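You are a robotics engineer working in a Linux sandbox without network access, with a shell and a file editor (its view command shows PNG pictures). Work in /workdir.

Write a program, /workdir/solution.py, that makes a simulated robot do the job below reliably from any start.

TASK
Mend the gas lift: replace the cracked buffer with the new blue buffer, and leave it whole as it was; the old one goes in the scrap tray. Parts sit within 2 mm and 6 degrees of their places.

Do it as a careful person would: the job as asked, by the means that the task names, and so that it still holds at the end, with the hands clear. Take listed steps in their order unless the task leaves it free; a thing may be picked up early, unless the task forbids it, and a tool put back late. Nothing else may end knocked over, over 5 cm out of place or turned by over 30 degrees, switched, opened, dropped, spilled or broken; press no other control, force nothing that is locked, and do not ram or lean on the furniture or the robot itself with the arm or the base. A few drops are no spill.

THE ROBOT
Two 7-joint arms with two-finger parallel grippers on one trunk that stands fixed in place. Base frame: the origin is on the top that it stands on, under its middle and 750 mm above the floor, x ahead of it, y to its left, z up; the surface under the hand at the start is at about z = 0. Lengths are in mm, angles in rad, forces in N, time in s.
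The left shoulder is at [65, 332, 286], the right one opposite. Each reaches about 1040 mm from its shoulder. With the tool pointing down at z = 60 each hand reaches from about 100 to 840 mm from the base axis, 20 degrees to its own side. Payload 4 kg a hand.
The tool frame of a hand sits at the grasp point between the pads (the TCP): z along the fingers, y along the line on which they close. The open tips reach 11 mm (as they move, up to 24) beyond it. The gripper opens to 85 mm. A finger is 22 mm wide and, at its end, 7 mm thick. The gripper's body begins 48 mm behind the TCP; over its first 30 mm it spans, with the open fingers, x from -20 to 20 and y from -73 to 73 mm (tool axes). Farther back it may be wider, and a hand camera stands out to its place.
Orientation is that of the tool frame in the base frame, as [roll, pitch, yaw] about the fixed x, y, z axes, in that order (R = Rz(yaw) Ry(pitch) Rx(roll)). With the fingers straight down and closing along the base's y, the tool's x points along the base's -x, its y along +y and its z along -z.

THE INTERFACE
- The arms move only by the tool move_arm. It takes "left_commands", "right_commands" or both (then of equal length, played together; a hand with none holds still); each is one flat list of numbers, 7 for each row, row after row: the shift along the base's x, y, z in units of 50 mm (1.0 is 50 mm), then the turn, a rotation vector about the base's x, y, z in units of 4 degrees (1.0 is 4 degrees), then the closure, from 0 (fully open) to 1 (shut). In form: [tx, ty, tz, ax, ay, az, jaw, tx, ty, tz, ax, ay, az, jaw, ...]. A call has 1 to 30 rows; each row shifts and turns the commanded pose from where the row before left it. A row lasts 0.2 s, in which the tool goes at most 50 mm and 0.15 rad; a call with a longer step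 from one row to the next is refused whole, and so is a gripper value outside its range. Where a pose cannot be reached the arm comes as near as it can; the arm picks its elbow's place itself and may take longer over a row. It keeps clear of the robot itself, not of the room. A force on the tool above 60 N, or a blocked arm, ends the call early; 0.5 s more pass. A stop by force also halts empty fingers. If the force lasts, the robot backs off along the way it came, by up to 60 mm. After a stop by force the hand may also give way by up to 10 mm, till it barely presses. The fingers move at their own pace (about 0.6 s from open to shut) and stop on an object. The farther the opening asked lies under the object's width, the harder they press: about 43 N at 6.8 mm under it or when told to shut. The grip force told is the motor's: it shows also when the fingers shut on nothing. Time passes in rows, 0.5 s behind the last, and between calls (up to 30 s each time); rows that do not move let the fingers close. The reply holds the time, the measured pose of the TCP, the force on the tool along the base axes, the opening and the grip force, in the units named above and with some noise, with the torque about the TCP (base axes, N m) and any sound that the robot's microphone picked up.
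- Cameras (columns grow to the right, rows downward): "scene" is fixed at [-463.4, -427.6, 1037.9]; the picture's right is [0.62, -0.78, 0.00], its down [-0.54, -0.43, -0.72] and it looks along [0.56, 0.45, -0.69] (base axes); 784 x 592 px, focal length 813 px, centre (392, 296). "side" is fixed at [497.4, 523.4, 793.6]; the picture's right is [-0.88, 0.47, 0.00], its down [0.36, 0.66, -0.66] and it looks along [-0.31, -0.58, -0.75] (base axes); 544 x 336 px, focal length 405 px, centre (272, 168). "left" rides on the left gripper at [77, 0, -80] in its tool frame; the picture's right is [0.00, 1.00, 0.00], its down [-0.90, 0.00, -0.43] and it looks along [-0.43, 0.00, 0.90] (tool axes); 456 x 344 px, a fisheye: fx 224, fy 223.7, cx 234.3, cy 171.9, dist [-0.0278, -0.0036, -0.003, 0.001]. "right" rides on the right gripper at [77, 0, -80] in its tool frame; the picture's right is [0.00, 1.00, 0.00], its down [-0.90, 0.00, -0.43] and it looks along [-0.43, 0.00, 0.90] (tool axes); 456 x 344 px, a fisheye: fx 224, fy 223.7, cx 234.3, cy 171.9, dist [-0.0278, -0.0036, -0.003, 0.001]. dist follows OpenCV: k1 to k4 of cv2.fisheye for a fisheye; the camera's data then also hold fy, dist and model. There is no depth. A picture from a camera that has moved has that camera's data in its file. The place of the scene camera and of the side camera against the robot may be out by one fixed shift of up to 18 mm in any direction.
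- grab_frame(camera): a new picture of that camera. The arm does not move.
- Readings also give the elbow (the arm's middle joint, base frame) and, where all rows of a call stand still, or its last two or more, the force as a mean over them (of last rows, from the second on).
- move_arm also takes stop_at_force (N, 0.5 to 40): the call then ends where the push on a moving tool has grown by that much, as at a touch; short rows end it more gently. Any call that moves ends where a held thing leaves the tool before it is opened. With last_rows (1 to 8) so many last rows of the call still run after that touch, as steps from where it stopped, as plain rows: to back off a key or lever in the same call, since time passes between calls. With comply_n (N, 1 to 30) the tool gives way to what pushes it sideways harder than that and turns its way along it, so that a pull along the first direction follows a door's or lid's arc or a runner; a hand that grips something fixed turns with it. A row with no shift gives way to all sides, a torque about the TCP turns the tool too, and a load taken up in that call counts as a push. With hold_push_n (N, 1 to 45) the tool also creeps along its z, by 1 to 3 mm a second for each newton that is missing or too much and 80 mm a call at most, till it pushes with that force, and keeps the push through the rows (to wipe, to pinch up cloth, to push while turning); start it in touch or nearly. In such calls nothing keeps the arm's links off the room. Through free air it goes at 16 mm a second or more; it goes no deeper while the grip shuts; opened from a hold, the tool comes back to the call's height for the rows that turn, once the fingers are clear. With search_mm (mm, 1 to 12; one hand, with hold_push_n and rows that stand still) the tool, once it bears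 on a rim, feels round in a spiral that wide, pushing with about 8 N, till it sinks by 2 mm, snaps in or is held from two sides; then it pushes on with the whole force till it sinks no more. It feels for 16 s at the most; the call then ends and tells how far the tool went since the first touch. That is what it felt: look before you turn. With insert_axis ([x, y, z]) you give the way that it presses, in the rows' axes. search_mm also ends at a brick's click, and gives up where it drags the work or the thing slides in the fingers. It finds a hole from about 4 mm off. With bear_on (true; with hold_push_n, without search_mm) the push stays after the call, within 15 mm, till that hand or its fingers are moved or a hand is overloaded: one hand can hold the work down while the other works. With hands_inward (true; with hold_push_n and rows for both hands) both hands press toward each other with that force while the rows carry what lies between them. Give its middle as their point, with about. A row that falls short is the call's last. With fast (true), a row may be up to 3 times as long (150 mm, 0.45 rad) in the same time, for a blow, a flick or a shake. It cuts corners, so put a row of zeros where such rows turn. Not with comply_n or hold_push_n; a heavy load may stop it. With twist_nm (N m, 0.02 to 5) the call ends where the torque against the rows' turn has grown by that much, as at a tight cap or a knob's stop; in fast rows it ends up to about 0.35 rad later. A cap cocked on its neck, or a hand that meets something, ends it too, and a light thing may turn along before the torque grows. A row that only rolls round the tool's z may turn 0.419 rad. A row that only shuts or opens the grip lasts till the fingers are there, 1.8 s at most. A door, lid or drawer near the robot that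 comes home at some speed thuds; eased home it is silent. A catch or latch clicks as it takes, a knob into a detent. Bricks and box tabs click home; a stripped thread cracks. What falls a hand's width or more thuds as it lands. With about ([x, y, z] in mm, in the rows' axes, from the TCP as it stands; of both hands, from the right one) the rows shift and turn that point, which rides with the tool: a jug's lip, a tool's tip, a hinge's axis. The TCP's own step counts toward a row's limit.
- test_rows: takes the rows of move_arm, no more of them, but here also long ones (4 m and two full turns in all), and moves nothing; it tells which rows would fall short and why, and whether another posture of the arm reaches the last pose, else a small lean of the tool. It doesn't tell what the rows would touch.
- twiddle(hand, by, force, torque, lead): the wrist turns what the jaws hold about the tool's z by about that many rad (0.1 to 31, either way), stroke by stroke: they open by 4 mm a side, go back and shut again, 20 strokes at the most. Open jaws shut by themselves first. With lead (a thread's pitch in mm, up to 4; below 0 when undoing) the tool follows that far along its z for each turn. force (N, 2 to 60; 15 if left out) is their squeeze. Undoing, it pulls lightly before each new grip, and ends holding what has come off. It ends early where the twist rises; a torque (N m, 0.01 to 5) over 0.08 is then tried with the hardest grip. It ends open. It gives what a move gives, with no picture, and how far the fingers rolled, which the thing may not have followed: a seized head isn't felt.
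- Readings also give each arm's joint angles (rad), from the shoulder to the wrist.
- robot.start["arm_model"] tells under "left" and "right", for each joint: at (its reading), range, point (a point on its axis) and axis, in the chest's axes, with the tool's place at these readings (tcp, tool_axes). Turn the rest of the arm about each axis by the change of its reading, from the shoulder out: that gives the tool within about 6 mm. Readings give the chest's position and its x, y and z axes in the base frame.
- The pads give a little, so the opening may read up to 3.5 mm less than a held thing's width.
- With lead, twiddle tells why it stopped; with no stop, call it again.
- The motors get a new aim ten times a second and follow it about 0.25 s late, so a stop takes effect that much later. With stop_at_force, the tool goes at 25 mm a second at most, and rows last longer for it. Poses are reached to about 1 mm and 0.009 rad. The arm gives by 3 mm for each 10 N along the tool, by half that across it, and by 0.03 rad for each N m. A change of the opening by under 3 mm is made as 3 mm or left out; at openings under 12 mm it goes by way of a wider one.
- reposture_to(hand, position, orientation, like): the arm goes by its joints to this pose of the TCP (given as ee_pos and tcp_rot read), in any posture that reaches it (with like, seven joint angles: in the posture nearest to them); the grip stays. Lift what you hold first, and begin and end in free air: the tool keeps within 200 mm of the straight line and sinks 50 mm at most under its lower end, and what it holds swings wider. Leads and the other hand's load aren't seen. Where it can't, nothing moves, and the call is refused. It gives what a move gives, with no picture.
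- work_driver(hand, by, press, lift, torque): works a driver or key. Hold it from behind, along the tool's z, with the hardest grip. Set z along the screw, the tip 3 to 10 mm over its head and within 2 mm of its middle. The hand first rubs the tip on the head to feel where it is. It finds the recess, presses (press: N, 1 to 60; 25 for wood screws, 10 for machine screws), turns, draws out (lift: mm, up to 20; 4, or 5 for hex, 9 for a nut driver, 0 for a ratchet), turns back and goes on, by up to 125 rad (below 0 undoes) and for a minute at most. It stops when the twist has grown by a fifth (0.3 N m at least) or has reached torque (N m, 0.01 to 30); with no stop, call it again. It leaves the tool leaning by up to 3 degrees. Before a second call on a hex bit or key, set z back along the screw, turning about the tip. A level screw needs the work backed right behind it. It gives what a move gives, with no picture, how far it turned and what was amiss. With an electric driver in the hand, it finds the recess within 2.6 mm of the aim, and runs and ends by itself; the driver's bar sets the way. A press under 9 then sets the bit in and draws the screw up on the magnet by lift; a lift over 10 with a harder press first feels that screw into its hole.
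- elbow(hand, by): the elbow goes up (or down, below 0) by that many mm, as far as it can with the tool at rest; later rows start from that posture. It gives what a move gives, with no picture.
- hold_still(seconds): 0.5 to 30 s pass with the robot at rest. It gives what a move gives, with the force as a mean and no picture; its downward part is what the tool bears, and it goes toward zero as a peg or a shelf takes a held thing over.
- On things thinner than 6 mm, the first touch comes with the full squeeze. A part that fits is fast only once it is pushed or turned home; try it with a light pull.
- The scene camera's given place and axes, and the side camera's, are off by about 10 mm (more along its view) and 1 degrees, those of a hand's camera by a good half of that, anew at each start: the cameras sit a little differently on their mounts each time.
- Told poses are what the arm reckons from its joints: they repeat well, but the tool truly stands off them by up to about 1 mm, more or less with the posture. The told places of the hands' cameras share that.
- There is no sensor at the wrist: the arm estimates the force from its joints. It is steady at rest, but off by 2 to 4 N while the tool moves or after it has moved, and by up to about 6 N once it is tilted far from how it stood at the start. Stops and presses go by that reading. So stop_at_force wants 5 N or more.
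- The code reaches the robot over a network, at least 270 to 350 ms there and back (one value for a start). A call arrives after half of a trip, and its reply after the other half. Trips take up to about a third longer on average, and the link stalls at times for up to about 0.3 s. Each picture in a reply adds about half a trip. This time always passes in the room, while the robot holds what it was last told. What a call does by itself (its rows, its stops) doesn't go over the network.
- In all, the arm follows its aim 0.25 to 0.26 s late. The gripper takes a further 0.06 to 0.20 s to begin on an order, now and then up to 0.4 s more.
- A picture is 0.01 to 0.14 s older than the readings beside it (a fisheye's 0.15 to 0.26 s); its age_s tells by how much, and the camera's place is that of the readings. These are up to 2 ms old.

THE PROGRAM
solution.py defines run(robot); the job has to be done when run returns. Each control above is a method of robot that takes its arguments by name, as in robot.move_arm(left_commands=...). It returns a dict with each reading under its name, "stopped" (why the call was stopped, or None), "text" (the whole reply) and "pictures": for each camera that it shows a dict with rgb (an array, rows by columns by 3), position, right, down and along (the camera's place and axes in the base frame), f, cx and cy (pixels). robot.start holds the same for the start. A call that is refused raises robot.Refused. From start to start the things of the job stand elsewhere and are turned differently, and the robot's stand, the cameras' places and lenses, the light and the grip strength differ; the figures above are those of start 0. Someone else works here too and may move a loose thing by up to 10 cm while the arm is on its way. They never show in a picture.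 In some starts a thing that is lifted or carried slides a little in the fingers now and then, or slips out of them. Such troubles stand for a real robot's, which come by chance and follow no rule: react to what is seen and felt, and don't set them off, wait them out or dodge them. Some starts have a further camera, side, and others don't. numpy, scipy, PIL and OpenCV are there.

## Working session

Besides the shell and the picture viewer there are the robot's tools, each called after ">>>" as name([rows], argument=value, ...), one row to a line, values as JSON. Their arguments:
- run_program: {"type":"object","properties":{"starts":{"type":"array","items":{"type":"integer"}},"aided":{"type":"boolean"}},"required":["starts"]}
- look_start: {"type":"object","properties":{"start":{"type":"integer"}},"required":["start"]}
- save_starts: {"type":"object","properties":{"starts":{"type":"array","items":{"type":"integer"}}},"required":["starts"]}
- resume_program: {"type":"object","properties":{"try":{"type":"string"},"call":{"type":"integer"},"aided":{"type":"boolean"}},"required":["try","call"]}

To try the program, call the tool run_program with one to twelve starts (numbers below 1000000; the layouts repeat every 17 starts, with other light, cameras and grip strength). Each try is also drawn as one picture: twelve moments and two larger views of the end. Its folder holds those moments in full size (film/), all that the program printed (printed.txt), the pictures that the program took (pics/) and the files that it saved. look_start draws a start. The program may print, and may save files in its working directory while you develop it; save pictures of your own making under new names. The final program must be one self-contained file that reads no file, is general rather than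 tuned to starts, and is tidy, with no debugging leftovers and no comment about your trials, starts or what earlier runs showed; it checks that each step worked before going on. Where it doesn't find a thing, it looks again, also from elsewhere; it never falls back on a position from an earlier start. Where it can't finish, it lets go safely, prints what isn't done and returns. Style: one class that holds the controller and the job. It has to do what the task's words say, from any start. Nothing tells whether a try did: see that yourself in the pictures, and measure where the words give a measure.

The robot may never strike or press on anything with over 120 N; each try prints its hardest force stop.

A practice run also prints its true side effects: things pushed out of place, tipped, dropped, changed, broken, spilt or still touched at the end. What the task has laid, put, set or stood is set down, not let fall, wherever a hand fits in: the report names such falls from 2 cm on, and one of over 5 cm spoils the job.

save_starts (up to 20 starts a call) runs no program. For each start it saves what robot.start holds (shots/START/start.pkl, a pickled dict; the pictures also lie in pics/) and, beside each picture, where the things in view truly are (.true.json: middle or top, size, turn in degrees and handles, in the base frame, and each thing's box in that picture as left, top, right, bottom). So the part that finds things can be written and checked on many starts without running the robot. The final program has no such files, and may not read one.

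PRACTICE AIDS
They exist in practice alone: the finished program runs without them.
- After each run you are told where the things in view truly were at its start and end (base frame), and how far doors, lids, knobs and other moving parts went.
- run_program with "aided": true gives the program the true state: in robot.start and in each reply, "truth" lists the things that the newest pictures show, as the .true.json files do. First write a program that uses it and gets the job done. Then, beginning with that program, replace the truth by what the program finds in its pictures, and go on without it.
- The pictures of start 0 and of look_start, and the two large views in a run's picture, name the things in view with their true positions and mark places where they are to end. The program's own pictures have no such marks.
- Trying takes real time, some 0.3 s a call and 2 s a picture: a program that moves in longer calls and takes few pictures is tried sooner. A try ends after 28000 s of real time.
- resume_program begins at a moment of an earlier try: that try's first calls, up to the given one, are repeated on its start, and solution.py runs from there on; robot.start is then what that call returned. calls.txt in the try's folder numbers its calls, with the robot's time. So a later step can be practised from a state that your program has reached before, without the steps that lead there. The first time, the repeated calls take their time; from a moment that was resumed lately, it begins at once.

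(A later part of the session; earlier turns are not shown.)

>>> run_program(starts=[96,97,98,99,100,101,102,103,104,105,106,107], aided=false)

```text
start 96: the program ran to its end; ended at 520 s after 259 calls; force stops 0; side effects: none; picture: runs/089_start96/film.png
truly, at the start (base frame, mm): gas lift stand middle [344.0, -87.0, 105.0], turned -81.0 degrees; blue buffer middle [290.0, -326.0, 18.0], turned -167.0 degrees; outer tube middle [344.0, -87.0, 130.0], turned -81.0 degrees; thrust washer middle [344.0, -87.0, 197.0], turned -81.0 degrees; retaining cap middle [344.0, -87.0, 206.0], turned -81.0 degrees; scrap top [237.0, 92.0, 4.0], turned -92.0 degrees; gas lift leaflet middle [592.0, 27.0, 133.0], turned -91.0 degrees; peg board middle [295.0, -290.0, 13.0], turned -90.0 degrees; scrap tray middle [237.0, 92.0, 15.0], turned -92.0 degrees
truly, at the end (base frame, mm): gas lift stand middle [344.0, -87.0, 105.0], turned -81.0 degrees; blue buffer middle [343.0, -86.0, 171.0], turned 109.0 degrees; outer tube middle [343.0, -86.0, 130.0], turned -79.0 degrees; thrust washer middle [344.0, -87.0, 197.0], turned -80.0 degrees; retaining cap middle [344.0, -87.0, 206.0], turned -78.0 degrees; cracked buffer middle [233.0, 92.0, 13.0], turned -80.0 degrees; scrap top [237.0, 92.0, 4.0], turned -92.0 degrees; gas lift leaflet middle [592.0, 27.0, 133.0], turned -91.0 degrees; scrap tray middle [237.0, 92.0, 15.0], turned -92.0 degrees; peg board middle [295.0, -290.0, 13.0], turned -90.0 degrees
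The gas lift is mended.

start 97: the program ran to its end; ended at 508 s after 262 calls; force stops 0; side effects: none; picture: runs/089_start97/film.png
truly, at the start (base frame, mm): gas lift stand middle [297.0, -301.0, 105.0], turned -40.0 degrees; blue buffer middle [493.0, -527.0, 18.0], turned 5.0 degrees; outer tube middle [297.0, -301.0, 130.0], turned -40.0 degrees; thrust washer middle [297.0, -301.0, 197.0], turned -40.0 degrees; retaining cap middle [297.0, -301.0, 206.0], turned -40.0 degrees; scrap top [160.0, -211.0, 4.0], turned -47.0 degrees; gas lift leaflet middle [649.0, -149.0, 133.0], turned -43.0 degrees; peg board middle [460.0, -438.0, 13.0], turned -33.0 degrees
truly, at the end (base frame, mm): gas lift stand middle [297.0, -301.0, 105.0], turned -40.0 degrees; blue buffer middle [297.0, -301.0, 171.0], turned 6.0 degrees; outer tube middle [296.0, -301.0, 130.0], turned -40.0 degrees; thrust washer middle [297.0, -301.0, 197.0], turned -40.0 degrees; retaining cap middle [297.0, -301.0, 206.0], turned -40.0 degrees; cracked buffer middle [166.0, -204.0, 13.0], turned 116.0 degrees; scrap top [160.0, -211.0, 4.0], turned -47.0 degrees; scrap tray middle [160.0, -211.0, 15.0], turned -47.0 degrees; peg board middle [460.0, -439.0, 13.0], turned -33.0 degrees; gas lift leaflet middle [649.0, -149.0, 133.0], turned -43.0 degrees
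The gas lift is mended.

start 98: the program ran to its end; ended at 527 s after 260 calls; force stops 0; side effects: none; picture: runs/089_start98/film.png
truly, at the start (base frame, mm): gas lift stand middle [303.0, 297.0, 105.0], turned -121.0 degrees; blue buffer middle [114.0, 84.0, 18.0], turned -51.0 degrees; outer tube middle [303.0, 297.0, 130.0], turned -121.0 degrees; thrust washer middle [303.0, 297.0, 197.0], turned -121.0 degrees; retaining cap middle [303.0, 297.0, 206.0], turned -121.0 degrees; scrap top [457.0, 367.0, 4.0], turned -133.0 degrees; gas lift leaflet middle [575.0, 85.0, 133.0], turned -126.0 degrees; peg board middle [186.0, 104.0, 13.0], turned -123.0 degrees
truly, at the end (base frame, mm): gas lift stand middle [303.0, 297.0, 105.0], turned -120.0 degrees; blue buffer middle [303.0, 298.0, 171.0], turned -51.0 degrees; outer tube middle [303.0, 298.0, 130.0], turned -120.0 degrees; thrust washer middle [303.0, 297.0, 197.0], turned -121.0 degrees; retaining cap middle [303.0, 297.0, 206.0], turned -120.0 degrees; cracked buffer middle [463.0, 372.0, 13.0], turned -119.0 degrees; scrap top [457.0, 367.0, 4.0], turned -133.0 degrees; scrap tray middle [457.0, 367.0, 15.0], turned -133.0 degrees; peg board middle [186.0, 104.0, 13.0], turned -123.0 degrees; gas lift leaflet middle [575.0, 85.0, 133.0], turned -126.0 degrees
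The gas lift is mended.

start 99: the program ran to its end; ended at 527 s after 257 calls; force stops 0; side effects: none; picture: runs/089_start99/film.png
truly, at the start (base frame, mm): gas lift stand middle [269.0, -96.0, 105.0], turned -81.0 degrees; blue buffer middle [319.0, -329.0, 18.0], turned 93.0 degrees; outer tube middle [269.0, -96.0, 130.0], turned -81.0 degrees; thrust washer middle [269.0, -96.0, 197.0], turned -81.0 degrees; retaining cap middle [269.0, -96.0, 206.0], turned -81.0 degrees; scrap top [254.0, 78.0, 4.0], turned -98.0 degrees; gas lift leaflet middle [596.0, -46.0, 133.0], turned -87.0 degrees; peg board middle [295.0, -290.0, 13.0], turned -90.0 degrees; scrap tray middle [254.0, 78.0, 15.0], turned -98.0 degrees
truly, at the end (base frame, mm): gas lift stand middle [269.0, -96.0, 105.0], turned -81.0 degrees; blue buffer middle [269.0, -96.0, 171.0], turned 93.0 degrees; outer tube middle [270.0, -96.0, 130.0], turned -81.0 degrees; thrust washer middle [269.0, -96.0, 197.0], turned -80.0 degrees; retaining cap middle [269.0, -96.0, 206.0], turned -78.0 degrees; cracked buffer middle [251.0, 77.0, 13.0], turned -81.0 degrees; scrap top [254.0, 78.0, 4.0], turned -98.0 degrees; scrap tray middle [254.0, 78.0, 15.0], turned -98.0 degrees; peg board middle [295.0, -290.0, 13.0], turned -90.0 degrees; gas lift leaflet middle [596.0, -46.0, 133.0], turned -87.0 degrees
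The gas lift is mended.

start 100: the program ran to its end; ended at 609 s after 315 calls; force stops 0; side effects: none; picture: runs/089_start100/film.png
truly, at the start (base frame, mm): gas lift stand middle [342.0, 82.0, 105.0], turned -89.0 degrees; blue buffer middle [308.0, -148.0, 18.0], turned 26.0 degrees; outer tube middle [342.0, 82.0, 130.0], turned -89.0 degrees; thrust washer middle [342.0, 82.0, 197.0], turned -89.0 degrees; retaining cap middle [342.0, 82.0, 206.0], turned -89.0 degrees; scrap top [221.0, 242.0, 4.0], turned -75.0 degrees; gas lift leaflet middle [537.0, 138.0, 133.0], turned -93.0 degrees; peg board middle [295.0, -140.0, 13.0], turned -90.0 degrees
truly, at the end (base frame, mm): gas lift stand middle [342.0, 82.0, 105.0], turned -89.0 degrees; blue buffer middle [343.0, 83.0, 171.0], turned 28.0 degrees; outer tube middle [342.0, 83.0, 130.0], turned -92.0 degrees; thrust washer middle [342.0, 83.0, 197.0], turned -92.0 degrees; retaining cap middle [342.0, 82.0, 206.0], turned -91.0 degrees; cracked buffer middle [225.0, 245.0, 13.0], turned -89.0 degrees; scrap top [221.0, 242.0, 4.0], turned -75.0 degrees; gas lift leaflet middle [537.0, 138.0, 133.0], turned -93.0 degrees; scrap tray middle [221.0, 242.0, 15.0], turned -75.0 degrees; peg board middle [295.0, -140.0, 13.0], turned -90.0 degrees; orange work t-shirt middle [183.0, 642.0, 44.0], its own corners (two of the hem, then the upper outer ends) [[191.0, 548.0, 3.0], [165.0, 652.0, 2.0], [311.0, 561.0, 12.0], [123.0, 573.0, 1.0]], the middle of its top edge [215.0, 752.0, 5.0], 12% lying open
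Trying again because the new buffer is not where it was.
The gas lift is mended.

start 101: the program ran to its end; ended at 534 s after 260 calls; force stops 0; side effects: none; picture: runs/089_start101/film.png
truly, at the start (base frame, mm): gas lift stand middle [289.0, -266.0, 105.0], turned -45.0 degrees; blue buffer middle [487.0, -374.0, 18.0], turned 91.0 degrees; outer tube middle [289.0, -266.0, 130.0], turned -45.0 degrees; thrust washer middle [289.0, -266.0, 197.0], turned -45.0 degrees; retaining cap middle [289.0, -266.0, 206.0], turned -45.0 degrees; scrap top [176.0, -171.0, 4.0], turned -43.0 degrees; gas lift leaflet middle [604.0, -70.0, 133.0], turned -56.0 degrees
truly, at the end (base frame, mm): gas lift stand middle [289.0, -266.0, 105.0], turned -45.0 degrees; blue buffer middle [289.0, -266.0, 171.0], turned 66.0 degrees; outer tube middle [289.0, -267.0, 130.0], turned -46.0 degrees; thrust washer middle [289.0, -266.0, 197.0], turned -43.0 degrees; retaining cap middle [289.0, -266.0, 206.0], turned -45.0 degrees; cracked buffer middle [178.0, -176.0, 13.0], turned -69.0 degrees; scrap top [176.0, -171.0, 4.0], turned -43.0 degrees; scrap tray middle [176.0, -171.0, 15.0], turned -43.0 degrees; peg board middle [457.0, -365.0, 13.0], turned -41.0 degrees; gas lift leaflet middle [604.0, -70.0, 133.0], turned -56.0 degrees
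The gas lift is mended.

start 102: the program ran to its end; ended at 526 s after 259 calls; force stops 0; side effects: none; picture: runs/089_start102/film.png
truly, at the start (base frame, mm): gas lift stand middle [309.0, 57.0, 105.0], turned -92.0 degrees; blue buffer middle [189.0, -187.0, 18.0], turned 158.0 degrees; outer tube middle [309.0, 57.0, 130.0], turned -92.0 degrees; thrust washer middle [309.0, 57.0, 197.0], turned -92.0 degrees; retaining cap middle [309.0, 57.0, 206.0], turned -92.0 degrees; scrap top [188.0, 229.0, 4.0], turned -104.0 degrees; gas lift leaflet middle [530.0, -26.0, 133.0], turned -100.0 degrees; peg board middle [253.0, -142.0, 13.0], turned -89.0 degrees
truly, at the end (base frame, mm): gas lift stand middle [309.0, 57.0, 105.0], turned -92.0 degrees; blue buffer middle [308.0, 57.0, 171.0], turned -119.0 degrees; outer tube middle [308.0, 58.0, 130.0], turned -92.0 degrees; thrust washer middle [309.0, 58.0, 197.0], turned -92.0 degrees; retaining cap middle [309.0, 57.0, 206.0], turned -92.0 degrees; cracked buffer middle [185.0, 232.0, 13.0], turned -92.0 degrees; scrap top [188.0, 229.0, 4.0], turned -104.0 degrees; gas lift leaflet middle [530.0, -26.0, 133.0], turned -100.0 degrees; scrap tray middle [188.0, 229.0, 15.0], turned -104.0 degrees; peg board middle [253.0, -142.0, 13.0], turned -89.0 degrees; orange work t-shirt middle [133.0, 642.0, 44.0], its own corners (two of the hem, then the upper outer ends) [[141.0, 548.0, 3.0], [115.0, 652.0, 2.0], [261.0, 561.0, 12.0], [73.0, 573.0, 1.0]], the middle of its top edge [165.0, 752.0, 5.0], 12% lying open
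The gas lift is mended.

start 103: the program ran to its end; ended at 508 s after 262 calls; force stops 0; side effects: none; picture: runs/089_start103/film.png
truly, at the start (base frame, mm): gas lift stand middle [327.0, -82.0, 105.0], turned -76.0 degrees; blue buffer middle [294.0, -322.0, 18.0], turned -61.0 degrees; outer tube middle [327.0, -82.0, 130.0], turned -76.0 degrees; thrust washer middle [327.0, -82.0, 197.0], turned -76.0 degrees; retaining cap middle [327.0, -82.0, 206.0], turned -76.0 degrees; scrap top [229.0, 87.0, 4.0], turned -78.0 degrees; gas lift leaflet middle [583.0, -39.0, 133.0], turned -79.0 degrees; scrap tray middle [229.0, 87.0, 15.0], turned -78.0 degrees
truly, at the end (base frame, mm): gas lift stand middle [327.0, -82.0, 105.0], turned -76.0 degrees; blue buffer middle [327.0, -82.0, 171.0], turned -61.0 degrees; outer tube middle [326.0, -83.0, 130.0], turned -75.0 degrees; thrust washer middle [326.0, -82.0, 197.0], turned -77.0 degrees; retaining cap middle [327.0, -82.0, 206.0], turned -76.0 degrees; cracked buffer middle [221.0, 89.0, 13.0], turned -75.0 degrees; scrap top [229.0, 87.0, 4.0], turned -78.0 degrees; gas lift leaflet middle [583.0, -39.0, 133.0], turned -79.0 degrees; scrap tray middle [229.0, 87.0, 15.0], turned -78.0 degrees; peg board middle [271.0, -286.0, 13.0], turned -91.0 degrees
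The gas lift is mended.

start 104: the program ran to its end; ended at 555 s after 260 calls; force stops 0; side effects: none; picture: runs/089_start104/film.png
truly, at the start (base frame, mm): gas lift stand middle [225.0, 288.0, 105.0], turned -137.0 degrees; blue buffer middle [69.0, 78.0, 18.0], turned -121.0 degrees; outer tube middle [225.0, 288.0, 130.0], turned -137.0 degrees; thrust washer middle [225.0, 288.0, 197.0], turned -137.0 degrees; retaining cap middle [225.0, 288.0, 206.0], turned -137.0 degrees; scrap top [378.0, 390.0, 4.0], turned -108.0 degrees; gas lift leaflet middle [443.0, 19.0, 133.0], turned -144.0 degrees; scrap tray middle [378.0, 390.0, 15.0], turned -108.0 degrees; peg board middle [145.0, 81.0, 13.0], turned -135.0 degrees
truly, at the end (base frame, mm): gas lift stand middle [225.0, 288.0, 105.0], turned -137.0 degrees; blue buffer middle [225.0, 288.0, 171.0], turned -109.0 degrees; outer tube middle [226.0, 289.0, 130.0], turned -139.0 degrees; thrust washer middle [225.0, 288.0, 197.0], turned -137.0 degrees; retaining cap middle [225.0, 288.0, 206.0], turned -140.0 degrees; cracked buffer middle [379.0, 396.0, 13.0], turned -137.0 degrees; scrap top [378.0, 390.0, 4.0], turned -108.0 degrees; scrap tray middle [378.0, 390.0, 15.0], turned -108.0 degrees; peg board middle [145.0, 81.0, 13.0], turned -135.0 degrees; gas lift leaflet middle [443.0, 19.0, 133.0], turned -144.0 degrees
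The gas lift is mended.

start 105: the program ran to its end; ended at 753 s after 397 calls; force stops 0; side effects: none; picture: runs/089_start105/film.png
truly, at the start (base frame, mm): gas lift stand middle [244.0, -93.0, 105.0], turned -74.0 degrees; blue buffer middle [225.0, -359.0, 18.0], turned 61.0 degrees; outer tube middle [244.0, -93.0, 130.0], turned -74.0 degrees; thrust washer middle [244.0, -93.0, 197.0], turned -74.0 degrees; retaining cap middle [244.0, -93.0, 206.0], turned -74.0 degrees; scrap top [256.0, 92.0, 4.0], turned -94.0 degrees; gas lift leaflet middle [588.0, -176.0, 133.0], turned -97.0 degrees; scrap tray middle [256.0, 92.0, 15.0], turned -94.0 degrees
truly, at the end (base frame, mm): gas lift stand middle [244.0, -93.0, 105.0], turned -74.0 degrees; blue buffer middle [244.0, -93.0, 171.0], turned 49.0 degrees; outer tube middle [243.0, -93.0, 130.0], turned -159.0 degrees; thrust washer middle [243.0, -93.0, 197.0], turned -75.0 degrees; retaining cap middle [244.0, -93.0, 206.0], turned -74.0 degrees; cracked buffer middle [250.0, 93.0, 13.0], turned -74.0 degrees; scrap top [256.0, 92.0, 4.0], turned -94.0 degrees; scrap tray middle [256.0, 92.0, 15.0], turned -94.0 degrees; peg board middle [295.0, -290.0, 13.0], turned -90.0 degrees; gas lift leaflet middle [588.0, -176.0, 133.0], turned -97.0 degrees
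Trying again because the tube has slid in the fingers.
Trying again because the tube slipped out of the fingers.
The gas lift is mended.

start 106: the program ran to its end; ended at 529 s after 260 calls; force stops 0; side effects: none; picture: runs/089_start106/film.png
truly, at the start (base frame, mm): gas lift stand middle [389.0, -167.0, 105.0], turned -33.0 degrees; blue buffer middle [472.0, -416.0, 18.0], turned -71.0 degrees; outer tube middle [389.0, -167.0, 130.0], turned -33.0 degrees; thrust washer middle [389.0, -167.0, 197.0], turned -33.0 degrees; retaining cap middle [389.0, -167.0, 206.0], turned -33.0 degrees; scrap top [203.0, -123.0, 4.0], turned -38.0 degrees; gas lift leaflet middle [525.0, 16.0, 133.0], turned -43.0 degrees; scrap tray middle [203.0, -123.0, 15.0], turned -38.0 degrees
truly, at the end (base frame, mm): gas lift stand middle [390.0, -167.0, 105.0], turned -33.0 degrees; blue buffer middle [390.0, -168.0, 171.0], turned -71.0 degrees; outer tube middle [390.0, -167.0, 130.0], turned -31.0 degrees; thrust washer middle [390.0, -168.0, 197.0], turned -31.0 degrees; retaining cap middle [390.0, -167.0, 206.0], turned -30.0 degrees; cracked buffer middle [203.0, -124.0, 13.0], turned -31.0 degrees; scrap top [203.0, -123.0, 4.0], turned -38.0 degrees; gas lift leaflet middle [525.0, 16.0, 133.0], turned -43.0 degrees; scrap tray middle [203.0, -123.0, 15.0], turned -38.0 degrees; peg board middle [484.0, -350.0, 13.0], turned -45.0 degrees
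The gas lift is mended.

start 107: the program ran to its end; ended at 519 s after 256 calls; force stops 0; side effects: none; picture: runs/089_start107/film.png
truly, at the start (base frame, mm): gas lift stand middle [179.0, 119.0, 105.0], turned -111.0 degrees; blue buffer middle [231.0, -175.0, 18.0], turned 152.0 degrees; outer tube middle [179.0, 119.0, 130.0], turned -111.0 degrees; thrust washer middle [179.0, 119.0, 197.0], turned -111.0 degrees; retaining cap middle [179.0, 119.0, 206.0], turned -111.0 degrees; scrap top [276.0, 282.0, 4.0], turned -90.0 degrees; gas lift leaflet middle [563.0, 48.0, 133.0], turned -96.0 degrees; peg board middle [295.0, -90.0, 13.0], turned -90.0 degrees
truly, at the end (base frame, mm): gas lift stand middle [179.0, 119.0, 105.0], turned -111.0 degrees; blue buffer middle [178.0, 119.0, 171.0], turned 153.0 degrees; outer tube middle [178.0, 119.0, 130.0], turned -112.0 degrees; thrust washer middle [178.0, 119.0, 197.0], turned -114.0 degrees; retaining cap middle [179.0, 119.0, 206.0], turned -112.0 degrees; cracked buffer middle [274.0, 284.0, 13.0], turned -110.0 degrees; scrap top [277.0, 283.0, 4.0], turned -90.0 degrees; scrap tray middle [277.0, 283.0, 15.0], turned -90.0 degrees; peg board middle [295.0, -90.0, 13.0], turned -90.0 degrees; gas lift leaflet middle [563.0, 48.0, 133.0], turned -96.0 degrees
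The gas lift is mended.
```

```bash
cd /workdir; cmp solution.py runs/089_start105/solution.py && cmp solution.py final_v14.py && echo same; wc -l solution.py; grep -nE 'pickle|imwrite|[^_]open\(|truth|#D' solution.py; cat runs/089_start*/printed.txt | sort | uniq -c
```

```text
same
1485 solution.py
     12 The gas lift is mended.
      1 Trying again because the new buffer is not where it was.
      1 Trying again because the tube has slid in the fingers.
      1 Trying again because the tube slipped out of the fingers.
```

View /workdir/runs/089_start105/film.png

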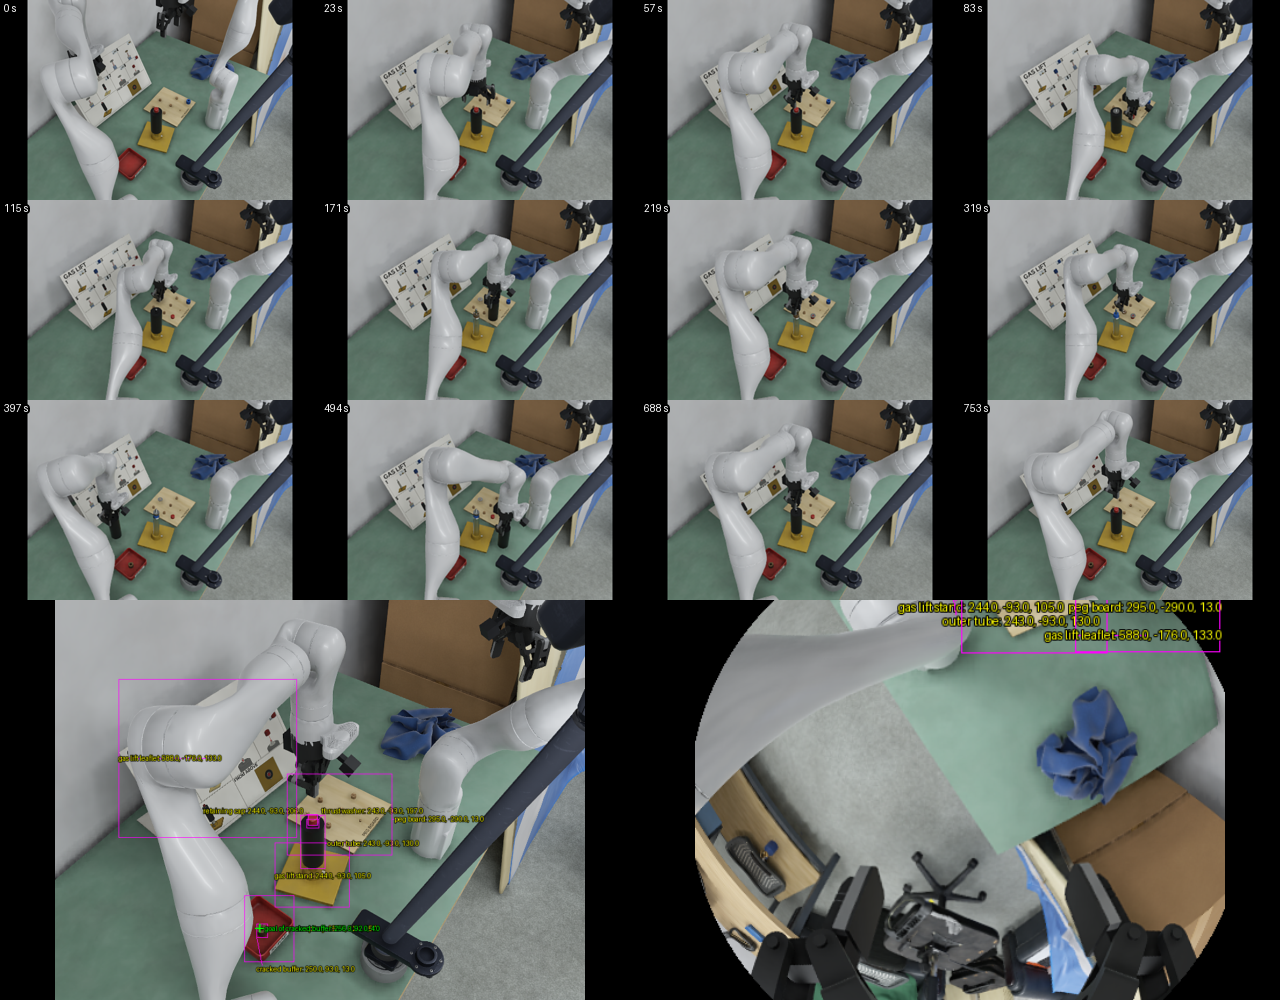

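```bash
cd /workdir && cmp solution.py final_v14.py && echo identical && python -m py_compile solution.py && echo compiles && wc -l solution.py
```

```text
identical
compiles
1485 solution.py
```

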